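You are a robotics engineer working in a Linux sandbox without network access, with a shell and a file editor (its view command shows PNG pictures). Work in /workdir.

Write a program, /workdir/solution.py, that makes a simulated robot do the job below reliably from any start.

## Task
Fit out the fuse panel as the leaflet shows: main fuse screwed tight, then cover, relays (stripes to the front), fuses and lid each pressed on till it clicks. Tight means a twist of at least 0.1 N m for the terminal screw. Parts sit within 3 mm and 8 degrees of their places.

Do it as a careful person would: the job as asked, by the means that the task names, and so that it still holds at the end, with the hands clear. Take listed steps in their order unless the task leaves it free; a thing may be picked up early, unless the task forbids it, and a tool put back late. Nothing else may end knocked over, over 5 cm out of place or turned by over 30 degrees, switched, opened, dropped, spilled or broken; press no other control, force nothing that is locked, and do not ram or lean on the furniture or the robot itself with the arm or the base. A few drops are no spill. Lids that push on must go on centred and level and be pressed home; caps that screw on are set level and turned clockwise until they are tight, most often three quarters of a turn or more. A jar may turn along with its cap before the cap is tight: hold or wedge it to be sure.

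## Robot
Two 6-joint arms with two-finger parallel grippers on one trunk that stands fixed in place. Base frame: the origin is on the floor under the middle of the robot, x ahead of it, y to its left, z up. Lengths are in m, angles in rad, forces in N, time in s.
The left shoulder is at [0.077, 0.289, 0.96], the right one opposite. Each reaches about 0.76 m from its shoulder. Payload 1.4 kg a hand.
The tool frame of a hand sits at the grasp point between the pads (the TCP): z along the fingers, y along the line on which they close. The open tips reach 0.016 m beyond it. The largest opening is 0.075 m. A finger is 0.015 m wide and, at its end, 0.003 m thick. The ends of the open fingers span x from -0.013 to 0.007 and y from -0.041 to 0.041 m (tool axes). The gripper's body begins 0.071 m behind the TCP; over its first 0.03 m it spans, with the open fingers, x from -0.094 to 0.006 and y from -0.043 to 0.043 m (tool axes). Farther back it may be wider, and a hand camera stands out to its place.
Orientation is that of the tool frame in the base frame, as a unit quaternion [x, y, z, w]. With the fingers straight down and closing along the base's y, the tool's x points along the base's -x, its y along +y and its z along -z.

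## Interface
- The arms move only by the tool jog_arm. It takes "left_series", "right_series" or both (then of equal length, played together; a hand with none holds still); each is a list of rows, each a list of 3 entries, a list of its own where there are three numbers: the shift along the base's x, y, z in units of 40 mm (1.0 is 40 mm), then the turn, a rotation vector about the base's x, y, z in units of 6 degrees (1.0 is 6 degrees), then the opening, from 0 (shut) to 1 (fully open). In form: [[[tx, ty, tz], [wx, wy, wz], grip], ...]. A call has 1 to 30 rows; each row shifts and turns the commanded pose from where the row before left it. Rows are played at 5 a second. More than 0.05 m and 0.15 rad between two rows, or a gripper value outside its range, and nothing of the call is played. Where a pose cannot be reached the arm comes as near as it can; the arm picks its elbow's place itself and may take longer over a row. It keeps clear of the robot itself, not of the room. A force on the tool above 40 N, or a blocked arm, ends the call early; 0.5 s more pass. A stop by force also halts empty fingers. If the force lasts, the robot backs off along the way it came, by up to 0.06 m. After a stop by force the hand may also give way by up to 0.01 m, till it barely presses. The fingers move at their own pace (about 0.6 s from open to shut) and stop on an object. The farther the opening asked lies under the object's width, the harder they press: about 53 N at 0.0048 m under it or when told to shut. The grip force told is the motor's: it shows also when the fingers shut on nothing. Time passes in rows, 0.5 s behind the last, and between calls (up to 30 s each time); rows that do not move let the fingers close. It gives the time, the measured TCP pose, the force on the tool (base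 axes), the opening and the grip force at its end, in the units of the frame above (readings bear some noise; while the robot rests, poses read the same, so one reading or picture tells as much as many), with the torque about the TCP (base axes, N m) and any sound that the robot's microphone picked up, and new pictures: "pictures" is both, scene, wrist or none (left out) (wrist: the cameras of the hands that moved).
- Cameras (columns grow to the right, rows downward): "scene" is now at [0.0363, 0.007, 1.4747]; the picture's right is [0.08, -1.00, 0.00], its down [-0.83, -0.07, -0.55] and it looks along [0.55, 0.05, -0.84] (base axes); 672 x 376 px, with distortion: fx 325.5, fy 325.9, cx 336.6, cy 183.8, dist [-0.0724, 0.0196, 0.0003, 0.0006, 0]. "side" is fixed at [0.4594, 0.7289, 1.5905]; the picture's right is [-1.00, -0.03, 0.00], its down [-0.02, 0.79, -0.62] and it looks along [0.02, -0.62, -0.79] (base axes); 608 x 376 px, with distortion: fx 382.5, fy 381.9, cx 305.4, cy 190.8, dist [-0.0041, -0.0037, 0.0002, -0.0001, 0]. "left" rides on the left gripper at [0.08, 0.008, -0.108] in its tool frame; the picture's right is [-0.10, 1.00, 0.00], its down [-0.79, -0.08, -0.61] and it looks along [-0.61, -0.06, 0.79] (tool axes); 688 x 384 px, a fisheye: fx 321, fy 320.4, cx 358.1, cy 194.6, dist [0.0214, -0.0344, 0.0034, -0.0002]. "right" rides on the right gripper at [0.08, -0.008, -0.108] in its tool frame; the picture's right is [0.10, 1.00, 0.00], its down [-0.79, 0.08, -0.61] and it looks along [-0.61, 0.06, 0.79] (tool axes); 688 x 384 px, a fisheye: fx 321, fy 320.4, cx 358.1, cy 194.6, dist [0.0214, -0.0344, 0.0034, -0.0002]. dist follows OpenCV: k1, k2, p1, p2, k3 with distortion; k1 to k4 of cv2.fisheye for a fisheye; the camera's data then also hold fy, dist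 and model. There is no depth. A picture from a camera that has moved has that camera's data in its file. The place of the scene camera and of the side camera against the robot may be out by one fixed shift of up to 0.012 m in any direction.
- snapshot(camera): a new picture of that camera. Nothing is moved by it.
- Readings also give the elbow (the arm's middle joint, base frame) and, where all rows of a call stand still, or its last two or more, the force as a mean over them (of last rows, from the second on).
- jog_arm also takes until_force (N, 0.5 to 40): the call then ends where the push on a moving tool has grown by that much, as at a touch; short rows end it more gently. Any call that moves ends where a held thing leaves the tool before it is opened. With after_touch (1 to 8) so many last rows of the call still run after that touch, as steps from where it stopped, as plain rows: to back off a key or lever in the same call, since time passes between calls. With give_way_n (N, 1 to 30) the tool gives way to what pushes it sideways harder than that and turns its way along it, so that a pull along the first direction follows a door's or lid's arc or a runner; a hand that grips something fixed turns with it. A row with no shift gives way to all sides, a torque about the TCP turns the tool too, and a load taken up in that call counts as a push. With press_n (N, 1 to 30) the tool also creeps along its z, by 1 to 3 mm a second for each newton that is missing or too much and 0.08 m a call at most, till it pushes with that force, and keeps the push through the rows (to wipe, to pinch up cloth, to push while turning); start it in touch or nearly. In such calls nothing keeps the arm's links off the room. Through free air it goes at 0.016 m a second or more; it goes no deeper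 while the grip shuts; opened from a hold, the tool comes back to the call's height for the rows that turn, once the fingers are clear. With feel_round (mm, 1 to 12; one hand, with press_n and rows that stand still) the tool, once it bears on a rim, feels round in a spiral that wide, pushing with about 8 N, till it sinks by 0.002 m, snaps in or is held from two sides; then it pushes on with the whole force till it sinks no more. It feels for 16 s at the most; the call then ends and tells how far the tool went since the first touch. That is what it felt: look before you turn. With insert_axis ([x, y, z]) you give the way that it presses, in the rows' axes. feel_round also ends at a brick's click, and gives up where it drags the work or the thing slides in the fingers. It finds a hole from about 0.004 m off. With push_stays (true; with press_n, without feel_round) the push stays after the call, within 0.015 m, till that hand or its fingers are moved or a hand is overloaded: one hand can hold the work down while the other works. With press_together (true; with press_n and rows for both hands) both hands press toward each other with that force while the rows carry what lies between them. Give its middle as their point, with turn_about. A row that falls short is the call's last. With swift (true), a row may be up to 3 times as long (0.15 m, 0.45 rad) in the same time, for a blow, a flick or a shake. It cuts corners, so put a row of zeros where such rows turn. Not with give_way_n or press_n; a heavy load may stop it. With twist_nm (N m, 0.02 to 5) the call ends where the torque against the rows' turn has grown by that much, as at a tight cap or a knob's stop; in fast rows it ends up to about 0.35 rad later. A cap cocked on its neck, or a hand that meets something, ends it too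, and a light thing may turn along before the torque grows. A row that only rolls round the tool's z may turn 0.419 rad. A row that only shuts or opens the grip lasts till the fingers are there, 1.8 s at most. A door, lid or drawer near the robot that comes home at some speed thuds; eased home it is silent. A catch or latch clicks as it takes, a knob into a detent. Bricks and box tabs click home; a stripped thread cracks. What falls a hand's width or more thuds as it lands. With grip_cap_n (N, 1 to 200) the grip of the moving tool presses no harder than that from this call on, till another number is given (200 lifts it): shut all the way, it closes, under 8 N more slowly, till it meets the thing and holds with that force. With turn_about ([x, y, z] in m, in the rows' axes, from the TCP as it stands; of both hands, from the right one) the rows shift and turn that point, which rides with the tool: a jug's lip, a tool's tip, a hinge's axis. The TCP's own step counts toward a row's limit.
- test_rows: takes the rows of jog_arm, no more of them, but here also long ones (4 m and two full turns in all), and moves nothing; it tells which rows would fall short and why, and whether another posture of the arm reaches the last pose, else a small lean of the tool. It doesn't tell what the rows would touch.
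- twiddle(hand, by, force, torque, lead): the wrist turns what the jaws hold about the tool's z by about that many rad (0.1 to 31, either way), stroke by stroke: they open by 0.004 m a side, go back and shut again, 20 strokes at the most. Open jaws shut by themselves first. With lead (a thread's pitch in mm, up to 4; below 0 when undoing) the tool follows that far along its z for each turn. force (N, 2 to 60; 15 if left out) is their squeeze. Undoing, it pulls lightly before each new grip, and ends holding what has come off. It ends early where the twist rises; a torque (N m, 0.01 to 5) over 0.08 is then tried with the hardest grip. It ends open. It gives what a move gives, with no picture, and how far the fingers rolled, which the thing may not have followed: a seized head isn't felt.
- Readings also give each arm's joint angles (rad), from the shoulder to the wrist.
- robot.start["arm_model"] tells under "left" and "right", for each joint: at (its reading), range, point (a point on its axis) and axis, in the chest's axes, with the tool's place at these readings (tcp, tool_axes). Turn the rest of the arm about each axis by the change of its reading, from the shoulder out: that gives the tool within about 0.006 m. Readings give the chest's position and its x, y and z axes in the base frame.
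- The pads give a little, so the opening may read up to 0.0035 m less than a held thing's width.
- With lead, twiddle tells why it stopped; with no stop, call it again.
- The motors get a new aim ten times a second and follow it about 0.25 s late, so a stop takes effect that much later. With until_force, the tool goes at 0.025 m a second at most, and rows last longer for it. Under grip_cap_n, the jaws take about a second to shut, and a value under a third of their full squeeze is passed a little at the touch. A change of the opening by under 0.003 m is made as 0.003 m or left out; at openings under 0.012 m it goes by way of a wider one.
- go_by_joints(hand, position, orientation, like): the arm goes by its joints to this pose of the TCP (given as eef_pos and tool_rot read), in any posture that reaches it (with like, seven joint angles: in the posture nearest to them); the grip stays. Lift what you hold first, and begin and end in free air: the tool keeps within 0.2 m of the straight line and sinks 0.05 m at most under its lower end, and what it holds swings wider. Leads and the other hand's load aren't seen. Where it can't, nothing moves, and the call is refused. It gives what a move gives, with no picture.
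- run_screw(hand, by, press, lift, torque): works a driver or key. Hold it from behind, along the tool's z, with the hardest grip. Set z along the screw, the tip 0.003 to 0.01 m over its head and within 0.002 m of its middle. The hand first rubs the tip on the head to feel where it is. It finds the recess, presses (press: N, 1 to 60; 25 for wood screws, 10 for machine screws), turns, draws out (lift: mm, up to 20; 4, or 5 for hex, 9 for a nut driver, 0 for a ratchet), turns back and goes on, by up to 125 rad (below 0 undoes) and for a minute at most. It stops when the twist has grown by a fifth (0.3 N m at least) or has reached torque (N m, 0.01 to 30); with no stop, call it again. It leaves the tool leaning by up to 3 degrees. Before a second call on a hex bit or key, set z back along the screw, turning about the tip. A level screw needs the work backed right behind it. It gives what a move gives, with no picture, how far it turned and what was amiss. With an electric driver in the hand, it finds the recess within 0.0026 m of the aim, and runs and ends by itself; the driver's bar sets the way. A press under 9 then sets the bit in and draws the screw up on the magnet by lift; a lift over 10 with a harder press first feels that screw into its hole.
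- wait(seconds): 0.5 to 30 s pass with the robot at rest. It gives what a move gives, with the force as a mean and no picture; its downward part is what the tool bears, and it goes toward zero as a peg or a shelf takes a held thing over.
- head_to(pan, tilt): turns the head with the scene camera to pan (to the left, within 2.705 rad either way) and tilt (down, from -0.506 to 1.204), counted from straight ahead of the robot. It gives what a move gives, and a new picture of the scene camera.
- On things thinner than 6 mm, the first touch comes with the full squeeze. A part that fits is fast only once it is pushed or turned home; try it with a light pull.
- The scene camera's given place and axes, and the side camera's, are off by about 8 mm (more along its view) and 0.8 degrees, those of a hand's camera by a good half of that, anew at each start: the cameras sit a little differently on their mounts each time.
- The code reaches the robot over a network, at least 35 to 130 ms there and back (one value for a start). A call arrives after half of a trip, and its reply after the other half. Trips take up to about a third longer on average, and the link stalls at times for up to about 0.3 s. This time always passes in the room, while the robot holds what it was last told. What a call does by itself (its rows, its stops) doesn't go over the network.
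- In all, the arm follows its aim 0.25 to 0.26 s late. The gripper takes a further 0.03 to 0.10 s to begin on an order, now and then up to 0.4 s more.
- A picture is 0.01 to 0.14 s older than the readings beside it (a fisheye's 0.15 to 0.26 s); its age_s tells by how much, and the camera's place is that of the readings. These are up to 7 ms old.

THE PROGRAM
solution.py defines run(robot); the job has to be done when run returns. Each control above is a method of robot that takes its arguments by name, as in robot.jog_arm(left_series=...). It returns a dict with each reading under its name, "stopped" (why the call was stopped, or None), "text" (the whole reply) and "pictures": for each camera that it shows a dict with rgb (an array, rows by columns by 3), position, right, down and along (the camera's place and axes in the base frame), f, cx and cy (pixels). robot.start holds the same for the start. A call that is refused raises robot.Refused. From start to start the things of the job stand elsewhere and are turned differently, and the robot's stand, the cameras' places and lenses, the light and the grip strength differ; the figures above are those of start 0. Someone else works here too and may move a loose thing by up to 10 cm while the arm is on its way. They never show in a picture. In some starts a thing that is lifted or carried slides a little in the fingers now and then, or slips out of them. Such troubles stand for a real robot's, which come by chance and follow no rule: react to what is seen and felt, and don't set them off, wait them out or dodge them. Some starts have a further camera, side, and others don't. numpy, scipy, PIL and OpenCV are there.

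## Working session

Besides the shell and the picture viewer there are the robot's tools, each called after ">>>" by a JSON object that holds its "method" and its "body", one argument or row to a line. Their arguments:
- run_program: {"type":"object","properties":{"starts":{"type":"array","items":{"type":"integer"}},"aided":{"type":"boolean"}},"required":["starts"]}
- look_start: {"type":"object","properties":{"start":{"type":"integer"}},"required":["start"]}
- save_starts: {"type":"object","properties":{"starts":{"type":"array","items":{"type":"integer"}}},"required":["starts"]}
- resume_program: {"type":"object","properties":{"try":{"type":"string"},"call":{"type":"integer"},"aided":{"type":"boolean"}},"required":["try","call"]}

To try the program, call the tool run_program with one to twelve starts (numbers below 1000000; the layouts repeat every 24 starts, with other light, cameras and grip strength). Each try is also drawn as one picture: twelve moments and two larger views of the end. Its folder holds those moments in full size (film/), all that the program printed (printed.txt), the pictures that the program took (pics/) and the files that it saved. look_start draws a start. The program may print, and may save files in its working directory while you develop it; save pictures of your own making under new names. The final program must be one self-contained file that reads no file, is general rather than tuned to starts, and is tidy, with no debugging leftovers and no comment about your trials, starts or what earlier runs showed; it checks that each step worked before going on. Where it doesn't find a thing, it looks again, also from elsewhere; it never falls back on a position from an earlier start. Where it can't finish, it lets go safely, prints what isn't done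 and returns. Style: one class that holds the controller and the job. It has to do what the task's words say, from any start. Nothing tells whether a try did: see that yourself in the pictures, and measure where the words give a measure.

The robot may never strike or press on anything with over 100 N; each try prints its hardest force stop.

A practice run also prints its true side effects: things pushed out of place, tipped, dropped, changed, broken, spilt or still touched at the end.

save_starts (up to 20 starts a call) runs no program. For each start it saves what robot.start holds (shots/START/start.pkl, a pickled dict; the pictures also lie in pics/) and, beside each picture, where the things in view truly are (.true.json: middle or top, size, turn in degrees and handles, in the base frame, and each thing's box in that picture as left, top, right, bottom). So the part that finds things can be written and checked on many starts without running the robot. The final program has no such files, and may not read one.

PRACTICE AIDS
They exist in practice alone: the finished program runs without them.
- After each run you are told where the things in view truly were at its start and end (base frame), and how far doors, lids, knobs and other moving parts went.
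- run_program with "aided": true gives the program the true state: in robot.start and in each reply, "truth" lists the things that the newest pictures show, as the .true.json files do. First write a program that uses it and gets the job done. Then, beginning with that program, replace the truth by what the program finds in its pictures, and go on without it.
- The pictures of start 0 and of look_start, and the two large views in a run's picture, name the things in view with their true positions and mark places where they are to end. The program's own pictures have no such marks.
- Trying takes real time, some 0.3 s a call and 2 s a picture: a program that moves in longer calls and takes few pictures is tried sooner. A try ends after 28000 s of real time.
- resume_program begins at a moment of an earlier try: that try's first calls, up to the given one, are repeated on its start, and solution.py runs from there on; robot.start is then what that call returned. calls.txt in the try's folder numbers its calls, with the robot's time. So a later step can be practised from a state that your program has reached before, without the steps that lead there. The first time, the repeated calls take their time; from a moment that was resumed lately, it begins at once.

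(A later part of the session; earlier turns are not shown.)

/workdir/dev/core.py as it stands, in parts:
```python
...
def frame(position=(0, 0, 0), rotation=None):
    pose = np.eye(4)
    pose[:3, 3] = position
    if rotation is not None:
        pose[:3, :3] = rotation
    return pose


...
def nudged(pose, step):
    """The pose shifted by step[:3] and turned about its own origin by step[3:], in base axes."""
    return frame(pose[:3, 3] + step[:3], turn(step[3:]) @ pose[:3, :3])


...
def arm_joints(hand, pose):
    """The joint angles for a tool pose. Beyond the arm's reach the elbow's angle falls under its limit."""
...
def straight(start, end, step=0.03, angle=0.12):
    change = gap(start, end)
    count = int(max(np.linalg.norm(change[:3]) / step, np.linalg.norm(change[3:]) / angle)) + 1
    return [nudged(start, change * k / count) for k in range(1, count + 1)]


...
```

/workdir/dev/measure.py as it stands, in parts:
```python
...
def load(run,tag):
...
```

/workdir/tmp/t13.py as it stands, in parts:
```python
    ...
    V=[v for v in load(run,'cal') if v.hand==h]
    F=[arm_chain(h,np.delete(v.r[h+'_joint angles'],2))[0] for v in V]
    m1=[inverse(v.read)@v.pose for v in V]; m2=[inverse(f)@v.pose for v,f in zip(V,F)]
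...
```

```bash
cd /workdir; cat dev/hook.py; cat solution.py; cat runs/009_start16/dbg.txt; cat dev/viz.py
```

```text
import sys, os, pickle, time, traceback
from viz import *
np.set_printoptions(linewidth=220,suppress=True,precision=2,floatmode='fixed')
class Spy:
    def __init__(s,robot,owner): s._r=robot; s.start=robot.start; s.Refused=robot.Refused; s.n=0; s.owner=owner
    def __getattr__(s,k):
        f=getattr(s._r,k)
        def g(**kw):
            r=f(**kw)
            if k!='test_rows': s.n+=1
            s.owner.called(k,kw,r); return r
        return g
def fmt(w):
    if isinstance(w,(float,np.floating)): return f'{w:.2f}' if abs(w)>=0.1 or w==0 else f'{w:.4f}'
    return str(w)
class Debug:
    verbose=True
    def begin(s,robot):
        s.robot=Spy(robot,s); s.views=0; s.truth={}; s.tag=''; s.t0=time.time()
    def note(s,*w):
        with open('dbg.txt','a') as f: print(f'[{s.robot.n}]',*[fmt(x) for x in w],file=f)
    def called(s,k,kw,r):
        extra=[l for l in r['text'].split('\n') if not l.startswith(('left_','right_','chest','head','t:','truth')) and 'joints allow' not in l and l.strip()]
        if extra or r.get('stopped'): s.note('   <<',k,r.get('t'),r.get('stopped') or '',' | '.join(extra)[:400])
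        for t in r.get('truth') or []: s.truth[(t['name'],)]=t
        s.last_truth=r.get('truth') or getattr(s,'last_truth',[])
        with open('replies.pkl','ab') as f: pickle.dump((s.robot.n,k,kw,{a:b for a,b in r.items() if a!='pictures'}),f)
    def wrist_view(s,hand):
        v=super().wrist_view(hand); v.n=s.robot.n
        os.makedirs('v',exist_ok=True)
        pic=dict(s.now['pictures'][hand]); 
        pickle.dump((hand,dict(s.now,pictures={hand:pic}),s.state()),open(f'v/{v.n:04d}.pkl','wb'))
        return v
    def shown(s,view,part,pose,blockers=()):
        if not hasattr(view,'im'): view.im=up(view,2,1.15)
        if len(part.marks): draw(view.im,view,part,pose,2,blockers=blockers)
        os.makedirs('v',exist_ok=True)
        cv2.imwrite(f'v/{getattr(view,"n",s.robot.n):04d}.jpg',(view.im[::-1,::-1] if view.fisheye else view.im)[:,:,::-1],[1,88])
    def state(s):
        d={k:v for k,v in s.__dict__.items() if k not in('robot','now','things','t0')}
        d['things']={k:{a:b for a,b in t.__dict__.items() if a!='model'} for k,t in s.things.items()}
        return d
    def restore(s,d):
        d=dict(d); T=d.pop('things'); s.__dict__.update(d)
        for k,t in T.items(): s.things[k].__dict__.update(t)
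    def checkpoint(s,name):
        pickle.dump((s.robot.n,s.state()),open(f'ck_{name}.pkl','wb')); s.note('CHECKPOINT',name,'call',s.robot.n,'t',s.now['t'],'real',time.time()-s.t0)
    def resume(s,run,name):
        n,d=pickle.load(open(f'/workdir/runs/{run}/ck_{name}.pkl','rb')); s.restore(d); s.robot.n=n
    def tell(s,*names):
        for t in s.last_truth:
            if any(n in t['name'] for n in names): s.note('   truth',t['name'],t['centre'],'yaw',t['yaw'],'tilt',t['tilt'],t['foot_top_z'])
    def force(s,hand,label=''):
        r=s.now; T=inverse(s.pose('panel'))@s.tool(hand)
        s.note(label,'t',r['t'],'tip',carry(T,[0,0,0.016])*1e3,'F',np.array(r.get(hand+'_mean force',r[hand+'_contact_force'])),'M',np.array(r[hand+'_ft_torque']),'open',r[hand+'_opening']*1e3,r[hand+'_finger_force'])
import sys; sys.path.insert(0,'/workdir/dev')
from ctl import *
from hook import *
class X(Debug,Base): pass
def run(robot):
    s=X(robot); s.begin(robot)
    try:
        for h in SIDE:
            s.play(h,swept(h,s.reading(h),leaning((0.25,-0.47*SIDE[h],0.97))))
        s.survey()
        for h in SIDE: s.find_mount(h)
        for h in ('left','right'):
            s.set_opening(h,0.03); s.learn_arm(h)
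            if h=='left': s.park(h)
        s.checkpoint('learnt')
        h='right'; s.set_opening(h,0)
        P=s.pose('panel')
        rng=np.random.default_rng(0)
        for k in range(4):
            G=P@leaning((rng.uniform(-.02,.02),rng.uniform(-.06,0),0.04),0,30*DEG)
            s.move(h,G); s.settle(h,G,0.1*MM,7); s.locate(s.wrist_view(h),'panel')
        # stiffness
        for heading,tilt in((0,30),(50,15)):
            G=P@leaning((0,0,0),heading*DEG,tilt*DEG)@frame((-0.006,0,-0.016)); G=raised(G,0.003)
            s.travel(h,raised(G,0.02)); s.move(h,G); s.settle(h,G); s.locate(s.wrist_view(h),'panel'); s.force(h,'start')
            for k in range(9):
                s.play(h,[raised(s.reading(h),-0.002)],3); s.force(h,f'down {k}')
                if k%2==0: s.locate(s.wrist_view(h),'panel')
                if s.now['stopped'] or s.now[h+'_mean force'][2]>25 if h+'_mean force' in s.now else 0: break
            s.play(h,straight(s.reading(h),raised(s.reading(h),0.04)))
    except Exception: s.note(traceback.format_exc()); raise
[3] survey panel [0.44 0.02] 2.00 0.63
[3] survey leaflet [0.66 0.02] 4.00 0.98
[3] survey screwdriver [ 0.38 -0.40] -180.00 0.89
[3] survey fuse rack [0.39 0.32] 0.00 0.62
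[3] survey relay rack [ 0.32 -0.22] 12.00 0.69
[3] survey tray [ 0.56 -0.18] 6.00 0.70
[3] survey cover [ 0.56 -0.37] -36.00 0.74
[3] survey lid [0.53 0.34] 174.00 0.80
[5] mount right 0.94 [-0.64 -0.54  5.78 -3.44 -0.50  2.09]
[7] mount right 0.86 [-0.63 -0.44  5.72 -1.93 -1.86  5.04]
[9] mount left 0.94 [ 8.97  1.43 -5.51  3.37 -3.40 -1.02]
[11] mount left 0.95 [ 9.00  1.38 -5.57  2.43 -3.16 -2.39]
[12] Traceback (most recent call last):
  File "solution.py", line 13, in run
    s.set_opening(h,0.03); s.learn_arm(h)
                           ~~~~~~~~~~~^^^
  File "/workdir/dev/ctl.py", line 269, in learn_arm
    self.travel(hand, goal)
    ~~~~~~~~~~~^^^^^^^^^^^^
  File "/workdir/dev/ctl.py", line 142, in travel
    best = room, straight(start, up) * (up[2, 3] > start[2, 3]) + across + straight(down, end) * (down[2, 3] > end[2, 3])
                 ~~~~~~~~~~~~~~~~~~~~^~~~~~~~~~~~~~~~~~~~~~~~~~
TypeError: can't multiply sequence by non-int of type 'numpy.bool'

from core import *
import pickle, json
def up(view,k=2.0,gain=1.2):
    return np.ascontiguousarray(np.clip(cv2.resize(view.rgb,None,fx=k,fy=k,interpolation=cv2.INTER_CUBIC)*gain,0,255).astype(np.uint8))
def draw(im,view,part,pose,k=2.0,col=(0,255,0),blockers=()):
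    m=visible_marks(view,part,pose,blockers)
    for u in project(view,carry(pose,m[:,:3])):
        cv2.circle(im,tuple(int(round(v*16)) for v in (u+.5)*k-.5),int(16*max(1,k/3.5)),col,-1,cv2.LINE_AA,4)
    return im
def zoom(view,point,half=60,k=4,parts=(),gain=1.2,halfy=None):
    im=up(view,k,gain)
    for a in parts: draw(im,view,a[0],a[1],k,*a[2:])
    u=(project(view,np.array(point,float))*k).astype(int); h=int(half*k); hy=int((halfy or half)*k)
    u=np.clip(u,0,np.array(im.shape[1::-1]))
    im=cv2.copyMakeBorder(im,hy,hy,h,h,0)[u[1]:u[1]+2*hy,u[0]:u[0]+2*h]
    return np.ascontiguousarray(im[::-1,::-1] if view.fisheye else im)
def sheet(ims,cols,path='tmp/a.png',labels=None):
    ims=[np.ascontiguousarray(i) for i in ims]
    if labels:
        for im,l in zip(ims,labels): cv2.putText(im,str(l),(4,16),0,0.5,(255,255,0),1,cv2.LINE_AA)
    while len(ims)%cols: ims.append(ims[0]*0)
    cv2.imwrite(path,np.vstack([np.hstack(ims[i:i+cols]) for i in range(0,len(ims),cols)])[:,:,::-1])
def ortho(view,pose,z,size,res):
    a=np.arange(size[0]/2,-size[0]/2,-res); b=np.arange(size[1]/2,-size[1]/2,-res)
    A,B=np.meshgrid(a,b,indexing='ij')
    return sample(view.rgb,project(view,carry(pose,np.stack([A,B,A*0+z],-1))))
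def grid(im,size,res,step=0.005):
    im=np.ascontiguousarray(np.clip(im,0,255).astype(np.uint8))
    for a in np.arange(-0.2,0.2001,step):
        for b in np.arange(-0.2,0.2001,step):
            big=abs(a/step/4-round(a/step/4))<.01 and abs(b/step/4-round(b/step/4))<.01
            cv2.circle(im,(int(round((size[1]/2-b)/res)),int(round((size[0]/2-a)/res))),2 if big else 0,(255,0,0) if abs(a)+abs(b)<1e-6 else (0,255,255),-1)
    return im
```

```bash
cd /workdir; python - <<'E'
import re
s=open('dev/ctl.py').read()
s=s.replace("""                best = room, straight(start, up) * (up[2, 3] > start[2, 3]) + across + straight(down, end) * (down[2, 3] > end[2, 3])
""","""                best = room, (straight(start, up) if height > start[2, 3] else []) + across + (straight(down, end) if height > end[2, 3] else [])
""")
open('dev/ctl.py','w').write(s)
E
```

```text
(no output)
```

>>> {"method": "run_program", "body": {
  "starts": [16],
  "aided": true
}}

```text
start 16: the program ran to its end; ended at 137 s after 112 calls; force stops 0; side effects: none; picture: runs/010_start16/film.png
truly, at the start (base frame, m): main fuse middle [0.581, -0.187, 0.763], turned -81.0 degrees; green fuse middle [0.44, 0.332, 0.771], turned -91.0 degrees; yellow fuse middle [0.393, 0.369, 0.771], turned -91.0 degrees; red fuse middle [0.391, 0.261, 0.771], turned -91.0 degrees; orange fuse middle [0.439, 0.296, 0.771], turned -91.0 degrees; blue fuse middle [0.392, 0.333, 0.771], turned -91.0 degrees; orange fuse middle [0.441, 0.368, 0.771], turned -91.0 degrees; yellow fuse middle [0.439, 0.26, 0.771], turned -91.0 degrees; green fuse middle [0.391, 0.297, 0.771], turned -91.0 degrees; blue relay middle [0.372, -0.259, 0.773], turned -172.0 degrees; white relay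 middle [0.312, -0.206, 0.773], turned -82.0 degrees; white relay middle [0.363, -0.199, 0.773], turned -82.0 degrees; brown relay middle [0.32, -0.266, 0.773], turned 8.0 degrees; terminal screw middle [0.611, -0.241, 0.76], turned -81.0 degrees; terminal cover middle [0.571, -0.374, 0.755], turned 52.0 degrees; fuse panel lid middle [0.555, 0.327, 0.772], turned -95.0 degrees
truly, at the end (base frame, m): main fuse middle [0.581, -0.187, 0.763], turned -81.0 degrees; green fuse middle [0.44, 0.332, 0.771], turned -91.0 degrees; yellow fuse middle [0.393, 0.369, 0.771], turned -91.0 degrees; red fuse middle [0.391, 0.261, 0.771], turned -91.0 degrees; orange fuse middle [0.439, 0.296, 0.771], turned -91.0 degrees; blue fuse middle [0.392, 0.333, 0.771], turned -91.0 degrees; orange fuse middle [0.441, 0.368, 0.771], turned -91.0 degrees; yellow fuse middle [0.439, 0.26, 0.771], turned -91.0 degrees; green fuse middle [0.391, 0.297, 0.771], turned -91.0 degrees; blue relay middle [0.372, -0.259, 0.773], turned -172.0 degrees; white relay middle [0.312, -0.206, 0.773], turned -82.0 degrees; white relay middle [0.363, -0.199, 0.773], turned -82.0 degrees; brown relay middle [0.32, -0.266, 0.773], turned 8.0 degrees; terminal screw middle [0.568, -0.248, 0.76], turned -81.0 degrees; terminal screw middle [0.611, -0.241, 0.76], turned -81.0 degrees; terminal cover middle [0.571, -0.374, 0.755], turned 52.0 degrees
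```

```bash
cd /workdir; cat runs/010_start16/dbg.txt
```

```text
[3] survey panel [0.44 0.02] 0.00 0.65
[3] survey leaflet [0.66 0.01] 4.00 0.98
[3] survey screwdriver [ 0.38 -0.40] -180.00 0.88
[3] survey fuse rack [0.39 0.32] 0.00 0.62
[3] survey relay rack [ 0.32 -0.22] 6.00 0.69
[3] survey tray [ 0.56 -0.18] 12.00 0.69
[3] survey cover [ 0.56 -0.37] 144.00 0.74
[3] survey lid [0.53 0.34] -6.00 0.79
[5] mount right 0.94 [-0.64 -0.54  5.78 -3.46 -0.53  2.07]
[7] mount right 0.86 [-0.63 -0.44  5.72 -1.96 -1.91  4.98]
[9] mount left 0.94 [ 8.96  1.44 -5.50  3.26 -3.41 -1.05]
[11] mount left 0.95 [ 8.99  1.39 -5.56  2.33 -3.24 -2.45]
[12] travel room 123.20 lift 0
[14] locate panel 0.86 449 [ 18.76 -22.99   2.77] [-3.04 -0.53  1.20]
[14] travel room 72.03 lift 0
[16] locate panel 0.88 342 [-0.12  0.45 -0.28] [0.08 0.00 0.08]
[16] travel room 53.07 lift 0
[18] locate panel 0.84 227 [-0.84 -1.54 -0.01] [-0.22  0.11 -0.20]
[18] travel room 40.59 lift 0
[20] locate panel 0.84 331 [-1.26 -1.10  1.32] [-0.12 -0.07  0.08]
[20] travel room 46.25 lift 0
[22] travel room 101.96 lift 0
[24] locate panel 0.89 492 [ 15.23 -27.05  -7.15] [-3.05  3.39  0.52]
[24] travel room 73.50 lift 0
[26] locate panel 0.86 309 [0.46 1.22 0.40] [ 0.17  0.22 -0.03]
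[26] travel room 44.10 lift 0
[28] locate panel 0.86 320 [-0.64  2.40  0.58] [0.38 0.10 0.28]
[28] travel room 41.17 lift 0
[30] locate panel 0.78 311 [-0.68  1.57 -0.13] [-0.02  0.07 -0.06]
[30] CHECKPOINT learnt call 30 t 57.20 real 123.40
[32] settle [-0.45 -1.74 -1.64] [-0.03  0.19 -0.22]
[33] settle [-0.95  0.03  0.08] [-0.01 -0.16  0.14]
[34] settle [0.87 0.62 1.35] [ 0.13 -0.27  0.06]
[35] settle [ 0.44 -0.04  0.49] [-0.19  0.08 -0.03]
[36] settle [-0.77 -0.61 -1.66] [-0.23  0.19  0.08]
[37] settle [ 0.64 -0.09  0.14] [ 0.16  0.08 -0.04]
[38] settle [0.02 0.86 0.23] [0.10 0.08 0.18]
[40] locate panel 0.86 375 [0.01 0.45 0.48] [0.04 0.05 0.17]
[41] settle [-0.47  1.15  1.55] [-0.01 -0.24 -0.18]
[42] settle [0.16 0.01 0.06] [ 0.01 -0.24 -0.29]
[43] settle [ 1.04 -0.04 -0.56] [ 0.09 -0.03  0.22]
[44] settle [ 0.01  0.10 -0.61] [0.06 0.11 0.33]
[45] settle [-0.07 -0.06 -0.20] [ 0.12  0.01 -0.26]
[46] settle [-0.68  0.54  0.40] [-0.19 -0.13  0.01]
[47] settle [-0.17  0.01  0.60] [-0.16 -0.13 -0.10]
[49] locate panel 0.82 409 [-0.39  0.51 -0.17] [-0.02  0.06  0.02]
[50] settle [-1.17  0.38 -1.36] [-0.07  0.24  0.00]
[51] settle [ 0.77 -0.26  0.55] [ 0.06  0.01 -0.08]
[52] settle [-0.05 -0.78  0.09] [-0.04  0.12 -0.11]
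[53] settle [0.36 0.48 0.26] [ 0.18  0.01 -0.04]
[54] settle [-0.65 -0.43 -0.60] [0.04 0.12 0.04]
[55] settle [-1.10 -0.63 -0.99] [ 0.04 -0.23  0.03]
[56] settle [1.39 1.26 2.08] [ 0.18 -0.34 -0.05]
[58] locate panel 0.82 350 [ 1.64 -0.93  1.33] [ 0.16  0.01 -0.07]
[59] settle [-0.76 -1.62 -1.46] [-0.02  0.23 -0.01]
[60] settle [0.82 0.62 0.28] [0.10 0.12 0.02]
[61] settle [0.54 0.71 0.64] [-0.07 -0.10  0.20]
[62] settle [-0.08  0.60  0.28] [-0.18  0.01  0.17]
[63] settle [-0.69 -0.21 -1.00] [-0.12  0.23 -0.04]
[64] settle [-0.14 -0.12 -0.67] [-0.12 -0.13 -0.05]
[65] settle [-0.83 -1.38 -0.54] [ 0.27  0.01 -0.17]
[67] locate panel 0.83 370 [ 0.53 -0.26  0.37] [ 0.10  0.06 -0.05]
[67] travel room 23.28 lift 0
[69] settle [ 0.28  0.19 -0.57] [-0.02 -0.03  0.02]
[70] settle [0.70 0.10 1.30] [ 0.09 -0.14  0.05]
[71] settle [-0.52  0.33  1.50] [ 0.09 -0.14  0.05]
[72] settle [-0.57  0.21  0.22] [-0.02  0.30  0.03]
[73] settle [-0.45  0.03  0.18] [0.09 0.19 0.06]
[74] settle [-0.80 -0.50 -1.22] [-0.02 -0.14  0.02]
[76] locate panel 0.82 389 [-0.15  1.00  0.39] [0.14 0.03 0.06]
[76] start t 95.80 tip [ 4.86 -1.83  4.75] F [1.11 0.75 0.17] M [-0.02 -0.02  0.01] open 0.00 40.50
[77] down 0 t 97.40 tip [ 4.35 -1.62  4.35] F [-0.03 -0.26  1.55] M [ 0.00  0.03 -0.02] open 0.00 40.70
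[78] locate panel 0.82 389 [-0.66  1.01 -0.12] [0.13 0.04 0.07]
[79] down 1 t 99.70 tip [ 4.86 -1.94  4.32] F [-2.48 -2.34  3.69] M [ 0.01  0.00 -0.02] open 0.00 40.60
[80] down 2 t 101.00 tip [ 4.79 -2.50  3.92] F [-0.93 -0.09  8.51] M [ 0.01  0.05 -0.04] open 0.00 40.50
[81] locate panel 0.81 385 [-0.60  0.20 -0.76] [ 0.02  0.02 -0.04]
[82] down 3 t 103.40 tip [ 5.29 -2.33  4.22] F [-1.88 -0.67 10.74] M [ 0.02  0.03 -0.02] open 0.00 41.00
[83] down 4 t 104.70 tip [ 5.51 -2.57  3.54] F [-4.29 -2.89 12.52] M [ 0.03  0.03 -0.04] open 0.00 41.30
[84] locate panel 0.82 387 [ 0.17 -0.54 -1.79] [ 0.06  0.13 -0.06]
[85] down 5 t 107.00 tip [ 5.06 -2.27  4.39] F [-4.11 -2.03 14.64] M [0.03 0.03 0.02] open 0.00 41.00
[86] down 6 t 108.40 tip [ 5.17 -2.22  3.86] F [-7.04 -3.73 17.63] M [ 0.04 -0.01  0.01] open 0.00 40.80
[87] locate panel 0.79 372 [ 0.51 -0.98 -2.38] [ 0.02  0.20 -0.14]
[88] down 7 t 110.70 tip [ 4.74 -1.89  4.30] F [-6.97 -3.29 20.04] M [ 0.07  0.02 -0.03] open 0.00 41.00
[89] down 8 t 112.10 tip [ 4.45 -2.31  4.28] F [-7.55 -3.23 22.61] M [ 0.02  0.02 -0.02] open 0.00 40.70
[90] locate panel 0.79 373 [ 0.12 -1.47 -2.46] [-0.03  0.14 -0.07]
[91] travel room 20.49 lift 0
[93] settle [-0.41 -0.04 -1.99] [-0.06 -0.16 -0.04]
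[94] settle [ 0.51 -0.82 -1.77] [-0.31  0.34 -0.01]
[95] settle [-0.00 -0.22 -1.04] [ 0.07 -0.23  0.07]
[96] settle [ 0.30 -0.33 -0.84] [ 0.07 -0.23  0.07]
[97] settle [ 0.63 -0.37 -0.39] [-0.11  0.19 -0.00]
[98] settle [ 0.21  0.14 -0.49] [-0.11  0.19 -0.00]
[100] locate panel 0.78 220 [ 0.41  1.69 -0.51] [-0.05  0.10  0.24]
[100] start t 122.70 tip [3.27 1.73 3.27] F [-2.78 -1.78  9.62] M [ 0.01  0.02 -0.04] open 0.00 40.60
[101] down 0 t 124.20 tip [3.27 1.32 2.97] F [-0.16 -0.11 12.87] M [ 0.01  0.01 -0.02] open 0.00 41.10
[102] locate panel 0.78 220 [ 0.25  0.81 -0.74] [-0.06  0.07  0.15]
[103] down 1 t 126.50 tip [3.40 1.00 3.12] F [-0.08  0.30 16.08] M [ 0.01  0.04 -0.04] open 0.00 40.60
[104] down 2 t 127.80 tip [3.01 1.44 2.85] F [-0.85 -0.40 17.74] M [-0.01 -0.02 -0.05] open 0.00 41.00
[105] locate panel 0.77 217 [-0.01  0.33 -0.97] [-0.13  0.07  0.12]
[106] down 3 t 130.10 tip [3.14 1.43 2.54] F [-1.38 -0.77 19.98] M [-0.01 -0.02 -0.06] open 0.00 40.90
[107] down 4 t 131.50 tip [3.22 1.41 2.11] F [-3.43 -2.31 20.72] M [0.02 0.00 0.03] open 0.00 41.30
[108] locate panel 0.75 211 [-0.02 -0.00 -1.87] [-0.14  0.08  0.11]
[109] down 5 t 133.80 tip [2.86 1.50 2.99] F [-3.04 -1.88 23.18] M [-0.01  0.01  0.03] open 0.00 41.00
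[110] down 6 t 135.20 tip [2.77 1.28 2.48] F [-2.42 -1.86 26.55] M [-0.02  0.03 -0.03] open 0.00 40.70
[111] locate panel 0.76 214 [-0.44 -0.46 -2.27] [-0.19  0.07  0.10]
```

```bash
cd /workdir; cat > tmp/rep.py <<'E'
import sys; sys.path.insert(0,'/workdir/dev')
from hook import *
def replies(run):
    out=[]
    with open(f'/workdir/runs/{run}/replies.pkl','rb') as f:
        while True:
            try: out.append(pickle.load(f))
            except EOFError: return out
def rd(r,h): return frame(r[f"{h}_eef_pos"], Rotation.from_quat(r[f"{h}_tool_rot"]).as_matrix())
E
cat > tmp/t20.py <<'E'
from rep import *
R=replies('010_start16'); h='right'
prev=None
for n,k,kw,r in R:
    if n>=30 and k=='jog_arm' and n<=90:
        rows=kw['right_series']
        c=np.sum([np.r_[np.array(a)*40,np.array(b)*6] for a,b,_ in rows],0)
        g=gap(rd(prev,h),rd(r,h)); g=np.r_[g[:3]*1e3,g[3:]/DEG]
        dq=(np.array(r[h+'_joint angles'])-np.array(prev[h+'_joint angles']))*1e3
        G=nudged(rd(prev,h),np.r_[c[:3]*MM,c[3:]*DEG])
        dqc=(arm_joints(h,G)-arm_joints(h,rd(prev,h)))*1e3
        dqm=(arm_joints(h,rd(r,h))-arm_joints(h,rd(prev,h)))*1e3
        np.set_printoptions(precision=1)
        print(n,len(rows),'cmd',c[:3],'got',g[:3],'dq cmd',dqc,'got',dqm)
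    prev=r
E
cd tmp; python t20.py
```

```text
30 1 cmd [0.0 0.0 0.0] got [-0.2  0.0 -0.3] dq cmd [0.0 0.0 0.0 0.0 0.0 0.0] got [ 0.8  1.3 -2.1  3.5  2.2  2.4]
31 2 cmd [0.0 0.0 0.0] got [-0.3  0.2 -0.2] dq cmd [0.0 0.0 0.0 0.0 0.0 0.0] got [ 1.2 -1.4  5.9 -8.8 -0.6 -8.0]
32 4 cmd [  3.5 -22.9 -15.2] got [  4.0 -21.2 -13.6] dq cmd [ -43.7  171.8 -359.5  512.8   72.3  328.2] got [ -40.9  171.3 -364.5  514.7   73.3  326.5]
33 1 cmd [-0.5 -1.7 -1.6] got [ 0.5 -1.7 -1.6] dq cmd [-2.7  0.5  5.0 -2.0 -0.9  1.7] got [-4.4  5.4 -4.6  5.4 -2.1  3.2]
34 1 cmd [-1.0  0.0  0.0] got [-1.8 -0.6 -1.2] dq cmd [ 1.7 -5.0  9.6 -7.4  1.2 -1.5] got [ 1.4 -2.4  9.1 -3.7  0.8 -0.3]
35 1 cmd [0.8 0.6 1.2] got [0.4 0.6 0.7] dq cmd [ 0.2 -2.6  0.6 -3.7  0.4 -1.2] got [  0.1  -5.6   8.9 -12.1  -1.6  -1.0]
36 1 cmd [0.4 0.0 0.5] got [1.2 0.6 2.1] dq cmd [ 0.2  3.0 -8.3  8.5  2.0 -0.2] got [-0.1  0.1 -8.9  7.3  1.4  1.5]
37 1 cmd [-0.8 -0.6 -1.6] got [-1.4 -0.5 -1.7] dq cmd [ 0.3  2.9  0.6  1.1  0.7 -1.7] got [ 2.3  1.8  3.5 -0.2  4.0 -1.8]
38 1 cmd [ 0.6 -0.1  0.1] got [ 0.6 -0.9 -0.1] dq cmd [-2.1  1.1 -2.9  1.4 -3.4  0.1] got [-2.4  0.0  0.4 -0.5 -0.1  1.7]
39 1 cmd [0.0 0.8 0.2] got [-0.2  1.3  0.7] dq cmd [ 0.3  1.1 -3.2  1.9 -3.3 -1.6] got [ 2.4 -1.2 -0.3 -1.2 -0.5 -2.0]
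40 1 cmd [0.0 0.0 0.0] got [0.0 0.0 0.0] dq cmd [0.0 0.0 0.0 0.0 0.0 0.0] got [0.0 0.0 0.0 0.0 0.0 0.0]
41 2 cmd [-22.8 -16.4   0.2] got [-22.3 -17.5  -1.3] dq cmd [ -2.0 -97.6 172.8 -73.9  -5.2  -1.9] got [ -6.1 -94.1 172.6 -75.5 -10.6  -7.7]
42 1 cmd [-0.5  1.1  1.5] got [-0.6  1.1  1.5] dq cmd [ 4.1 -3.5  0.2  1.6  5.4  5.8] got [ 2.9 -2.2 -2.9  5.7  0.7  0.8]
43 1 cmd [ 0.1  0.0 -0.0] got [-0.9  0.1  0.6] dq cmd [ 1.2 -1.2  3.2 -4.1  4.7  5.0] got [ 3.4 -3.4  4.0  0.2  8.1 10.2]
44 1 cmd [ 1.0 -0.1 -0.6] got [ 1.0 -0.1  0.0] dq cmd [-2.2  2.2 -0.8 -4.3 -3.4 -5.2] got [-1.0  1.2 -1.5 -1.8  1.3  0.5]
45 1 cmd [ 0.0  0.0 -0.6] got [ 0.1  0.1 -0.4] dq cmd [-1.2  1.0  0.7 -2.5 -4.7 -5.7] got [ -0.9   1.1  -0.4  -1.8  -4.9 -10.4]
46 1 cmd [-0.1 -0.1 -0.2] got [ 0.6 -0.6 -0.6] dq cmd [-0.3 -0.1  1.1 -0.7  0.2  4.7] got [-3.8  1.1  0.2 -1.6 -4.9  3.3]
47 1 cmd [-0.7  0.5  0.4] got [-0.5  0.5 -0.2] dq cmd [ 3.5 -1.3  0.9  0.9  5.1  1.4] got [ 1.6  0.0  0.9 -0.7  0.2 -0.4]
48 1 cmd [-0.2  0.0  0.6] got [-1.1  0.6  0.0] dq cmd [ 1.9 -1.3 -0.0  1.6  4.9  1.9] got [ 4.8 -2.1  4.5 -1.9  8.5  9.3]
49 1 cmd [0.0 0.0 0.0] got [0.0 0.0 0.0] dq cmd [0.0 0.0 0.0 0.0 0.0 0.0] got [0.0 0.0 0.0 0.0 0.0 0.0]
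50 4 cmd [31.6 53.0 -0.1] got [32.7 52.6  1.2] dq cmd [  51.3  217.3 -396.8  195.9   20.1   45.6] got [  49.8  214.4 -395.6  193.0   21.0   43.6]
51 1 cmd [-1.1  0.4 -1.3] got [-1.9  0.6 -1.8] dq cmd [ 1.5  2.9 -1.2  3.0 -0.9  2.0] got [3.1 2.2 2.4 0.6 0.1 1.9]
52 1 cmd [ 0.8 -0.2  0.5] got [0.8 0.5 0.4] dq cmd [-1.6  0.7 -3.6  2.4 -1.0  0.2] got [-0.4  0.7 -2.4 -1.2 -0.6 -0.7]
53 1 cmd [-0.0 -0.7  0.1] got [-0.4 -1.2 -0.1] dq cmd [-1.3  0.0 -1.1  3.6 -0.4  0.9] got [-0.7 -0.5  0.8  3.5  1.9 -0.4]
54 1 cmd [0.4 0.5 0.2] got [1.0 0.9 0.8] dq cmd [-0.6  0.5 -2.0  0.1 -2.2  1.3] got [ 0.0  2.0 -6.5  2.0 -0.1  1.7]
55 1 cmd [-0.6 -0.4 -0.6] got [0.5 0.2 0.5] dq cmd [-0.6 -1.4  4.6 -1.9 -2.1 -0.4] got [ -1.6   6.1 -14.9  13.8  -4.2  -0.0]
56 1 cmd [-1.1 -0.6 -1.1] got [-2.5 -1.9 -3.0] dq cmd [  1.1  -7.5  19.4 -15.7   2.1  -0.3] got [  0.3  -6.4  24.1 -15.1   0.2  -1.4]
57 1 cmd [1.4 1.3 1.9] got [1.4 0.8 2.1] dq cmd [ 0.8 -1.1 -4.7 -0.7  1.8  1.1] got [-0.4 -6.0  4.6 -9.0  0.1 -0.1]
58 1 cmd [0.0 0.0 0.0] got [0.1 0.0 0.1] dq cmd [0.0 0.0 0.0 0.0 0.0 0.0] got [-0.1  0.2 -0.7  0.5 -0.0 -0.1]
59 1 cmd [ -6.7 -11.9   1.0] got [ -5.9 -10.3   2.4] dq cmd [-11.3 -52.1  92.1 -41.2  -4.6  -8.3] got [ -8.8 -50.7  84.6 -38.0  -1.7  -7.1]
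60 1 cmd [-0.8 -1.6 -1.4] got [-1.6 -2.2 -1.7] dq cmd [-2.5 -1.4  7.5 -3.2 -2.9 -1.2] got [-1.4 -5.3 16.6 -8.8  0.0 -1.0]
61 1 cmd [0.8 0.6 0.3] got [ 0.3 -0.1 -0.3] dq cmd [-1.0  4.0 -9.1  5.7 -2.9 -0.2] got [-2.0  2.7 -4.6  4.2 -3.8  3.2]
62 1 cmd [0.5 0.7 0.6] got [0.6 0.1 0.3] dq cmd [ 1.0  1.3 -4.5  1.5  0.8 -3.4] got [-0.8 -0.8  0.8 -3.1 -0.8 -1.1]
63 1 cmd [-0.1  0.6  0.3] got [0.6 0.8 1.2] dq cmd [ 1.7  2.1 -5.3  4.6  1.6 -2.3] got [ 1.4 -0.7 -2.7 -0.1  1.9 -3.6]
64 1 cmd [-0.7 -0.2 -0.9] got [-0.5 -0.1 -0.2] dq cmd [ 0.3  2.9 -2.6  4.7 -0.3  1.3] got [-0.9  2.7 -5.7  8.2 -3.8  0.7]
65 1 cmd [-0.2 -0.1 -0.7] got [ 0.7  1.3 -0.1] dq cmd [ 1.2  0.2  3.1 -3.5  3.5  0.6] got [  3.5   7.4 -12.8   7.2   6.7  -1.6]
66 1 cmd [-0.9 -1.4 -0.6] got [-2.2 -1.5 -2.8] dq cmd [ -2.4  -7.2  15.9 -10.8  -3.2   2.2] got [ -1.2  -7.2  24.8 -18.6  -4.7  -0.5]
67 1 cmd [0.0 0.0 0.0] got [0.6 0.0 0.5] dq cmd [0.0 0.0 0.0 0.0 0.0 0.0] got [-1.4 -0.1 -1.9  0.8 -1.7  0.8]
68 1 cmd [-6.4 16.5  1.5] got [-6.5 16.2  3.2] dq cmd [ 36.8  22.5 -48.6  38.0  17.9  36.9] got [ 36.3  19.1 -49.7  42.7  17.3  37.1]
69 2 cmd [ -0.0   0.3 -21.7] got [ -0.3   0.1 -21.1] dq cmd [  0.7  35.5  26.2 -61.9   0.6   0.0] got [  0.6  33.4  27.6 -60.9   0.2   0.6]
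70 1 cmd [ 0.3  0.2 -0.6] got [-0.4  0.1 -1.8] dq cmd [ 0.1  2.1 -1.4 -1.0  0.4 -0.5] got [ 0.8  4.6 -1.6  0.1  0.7  1.2]
71 1 cmd [0.7 0.1 1.2] got [ 1.2 -0.2 -0.2] dq cmd [-0.7 -2.5  0.1 -1.1 -0.3 -1.7] got [-1.9  3.3 -5.4  1.5 -0.7 -1.9]
72 1 cmd [-0.5  0.3  1.4] got [0.0 0.1 1.1] dq cmd [ 1.2 -5.8  5.5 -2.5  0.4  0.1] got [  1.3  -7.7  11.9 -11.6   3.4  -0.6]
73 1 cmd [-0.5  0.2  0.3] got [-0.1  0.2  0.1] dq cmd [-0.1  1.9 -6.4  9.1 -3.1  0.7] got [ 0.6  2.5 -5.7  6.3  0.6  1.0]
74 1 cmd [-0.4 -0.0  0.2] got [0.4 0.5 1.5] dq cmd [-0.7 -0.6 -0.7  2.8 -3.7 -0.3] got [ -1.6   2.4 -12.4  13.3  -5.5   0.0]
75 1 cmd [-0.8 -0.5 -1.3] got [-1.4 -1.1 -1.8] dq cmd [  0.9  -3.0  11.7 -10.5   1.8  -0.3] got [ 0.7 -2.8 13.0 -9.1  1.5 -1.5]
76 1 cmd [0.0 0.0 0.0] got [-0.3  0.0 -0.5] dq cmd [0.0 0.0 0.0 0.0 0.0 0.0] got [-0.2  1.6 -1.4  2.2 -1.1  2.5]
77 4 cmd [ 0.0  0.0 -2.0] got [-0.5  0.2 -0.4] dq cmd [ 0.0  3.5  2.1 -5.5  0.0  0.0] got [ 1.0 -0.2  2.2 -1.6  0.3  1.0]
78 1 cmd [0.0 0.0 0.0] got [0.0 0.0 0.0] dq cmd [0.0 0.0 0.0 0.0 0.0 0.0] got [0.0 0.0 0.0 0.0 0.0 0.0]
79 4 cmd [ 0.0  0.0 -2.0] got [ 0.0 -0.1 -0.4] dq cmd [ 0.0  3.5  2.0 -5.5  0.0  0.0] got [ 0.4  1.6 -1.5  1.1  1.7  0.3]
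80 4 cmd [ 0.0  0.0 -2.0] got [-0.1 -0.5 -0.4] dq cmd [ 0.0  3.5  2.0 -5.5  0.0  0.0] got [ 1.0  0.0  2.1 -1.4  4.9  0.2]
81 1 cmd [0.0 0.0 0.0] got [0.0 0.0 0.1] dq cmd [0.0 0.0 0.0 0.0 0.0 0.0] got [ 0.4 -1.4  2.7 -2.8  1.3 -0.1]
82 4 cmd [ 0.0  0.0 -2.0] got [ 0.4 -0.5 -0.5] dq cmd [ 0.0  3.5  2.0 -5.5  0.0  0.0] got [-1.3  0.7  1.0 -2.4 -0.8 -3.3]
83 4 cmd [ 0.0  0.0 -2.0] got [ 0.2 -0.2 -0.7] dq cmd [ 0.0  3.5  2.0 -5.5  0.0  0.0] got [ 0.4  1.3  1.0 -2.6  2.8 -0.2]
84 1 cmd [0.0 0.0 0.0] got [0.0 0.0 0.0] dq cmd [0.0 0.0 0.0 0.0 0.0 0.0] got [0.0 0.0 0.0 0.0 0.0 0.0]
85 4 cmd [ 0.0  0.0 -2.0] got [ 0.2 -0.4 -0.3] dq cmd [ 0.0  3.5  2.0 -5.5  0.0  0.0] got [-0.4  1.3 -1.1  1.0  1.5 -0.4]
86 4 cmd [ 0.0  0.0 -2.0] got [ 0.1  0.1 -0.5] dq cmd [ 0.0  3.5  2.0 -5.5  0.0  0.0] got [ 2.1  3.7 -4.5  2.8  5.9 -2.7]
87 1 cmd [0.0 0.0 0.0] got [0.0 0.0 0.0] dq cmd [0.0 0.0 0.0 0.0 0.0 0.0] got [0.0 0.0 0.0 0.0 0.0 0.0]
88 4 cmd [ 0.0  0.0 -2.0] got [-0.1 -0.2 -0.4] dq cmd [ 0.0  3.5  1.9 -5.5  0.0  0.0] got [-0.2 -0.1  2.0 -1.9 -0.1 -0.2]
89 4 cmd [ 0.0  0.0 -2.0] got [-0.3 -0.4  0.0] dq cmd [ 0.0  3.6  1.9 -5.5  0.0  0.0] got [ 0.3 -0.7  1.3  0.7  1.7  0.2]
90 1 cmd [0.0 0.0 0.0] got [0.0 0.0 0.0] dq cmd [0.0 0.0 0.0 0.0 0.0 0.0] got [ 0.6 -1.5  3.6 -4.2  1.3 -2.1]
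```

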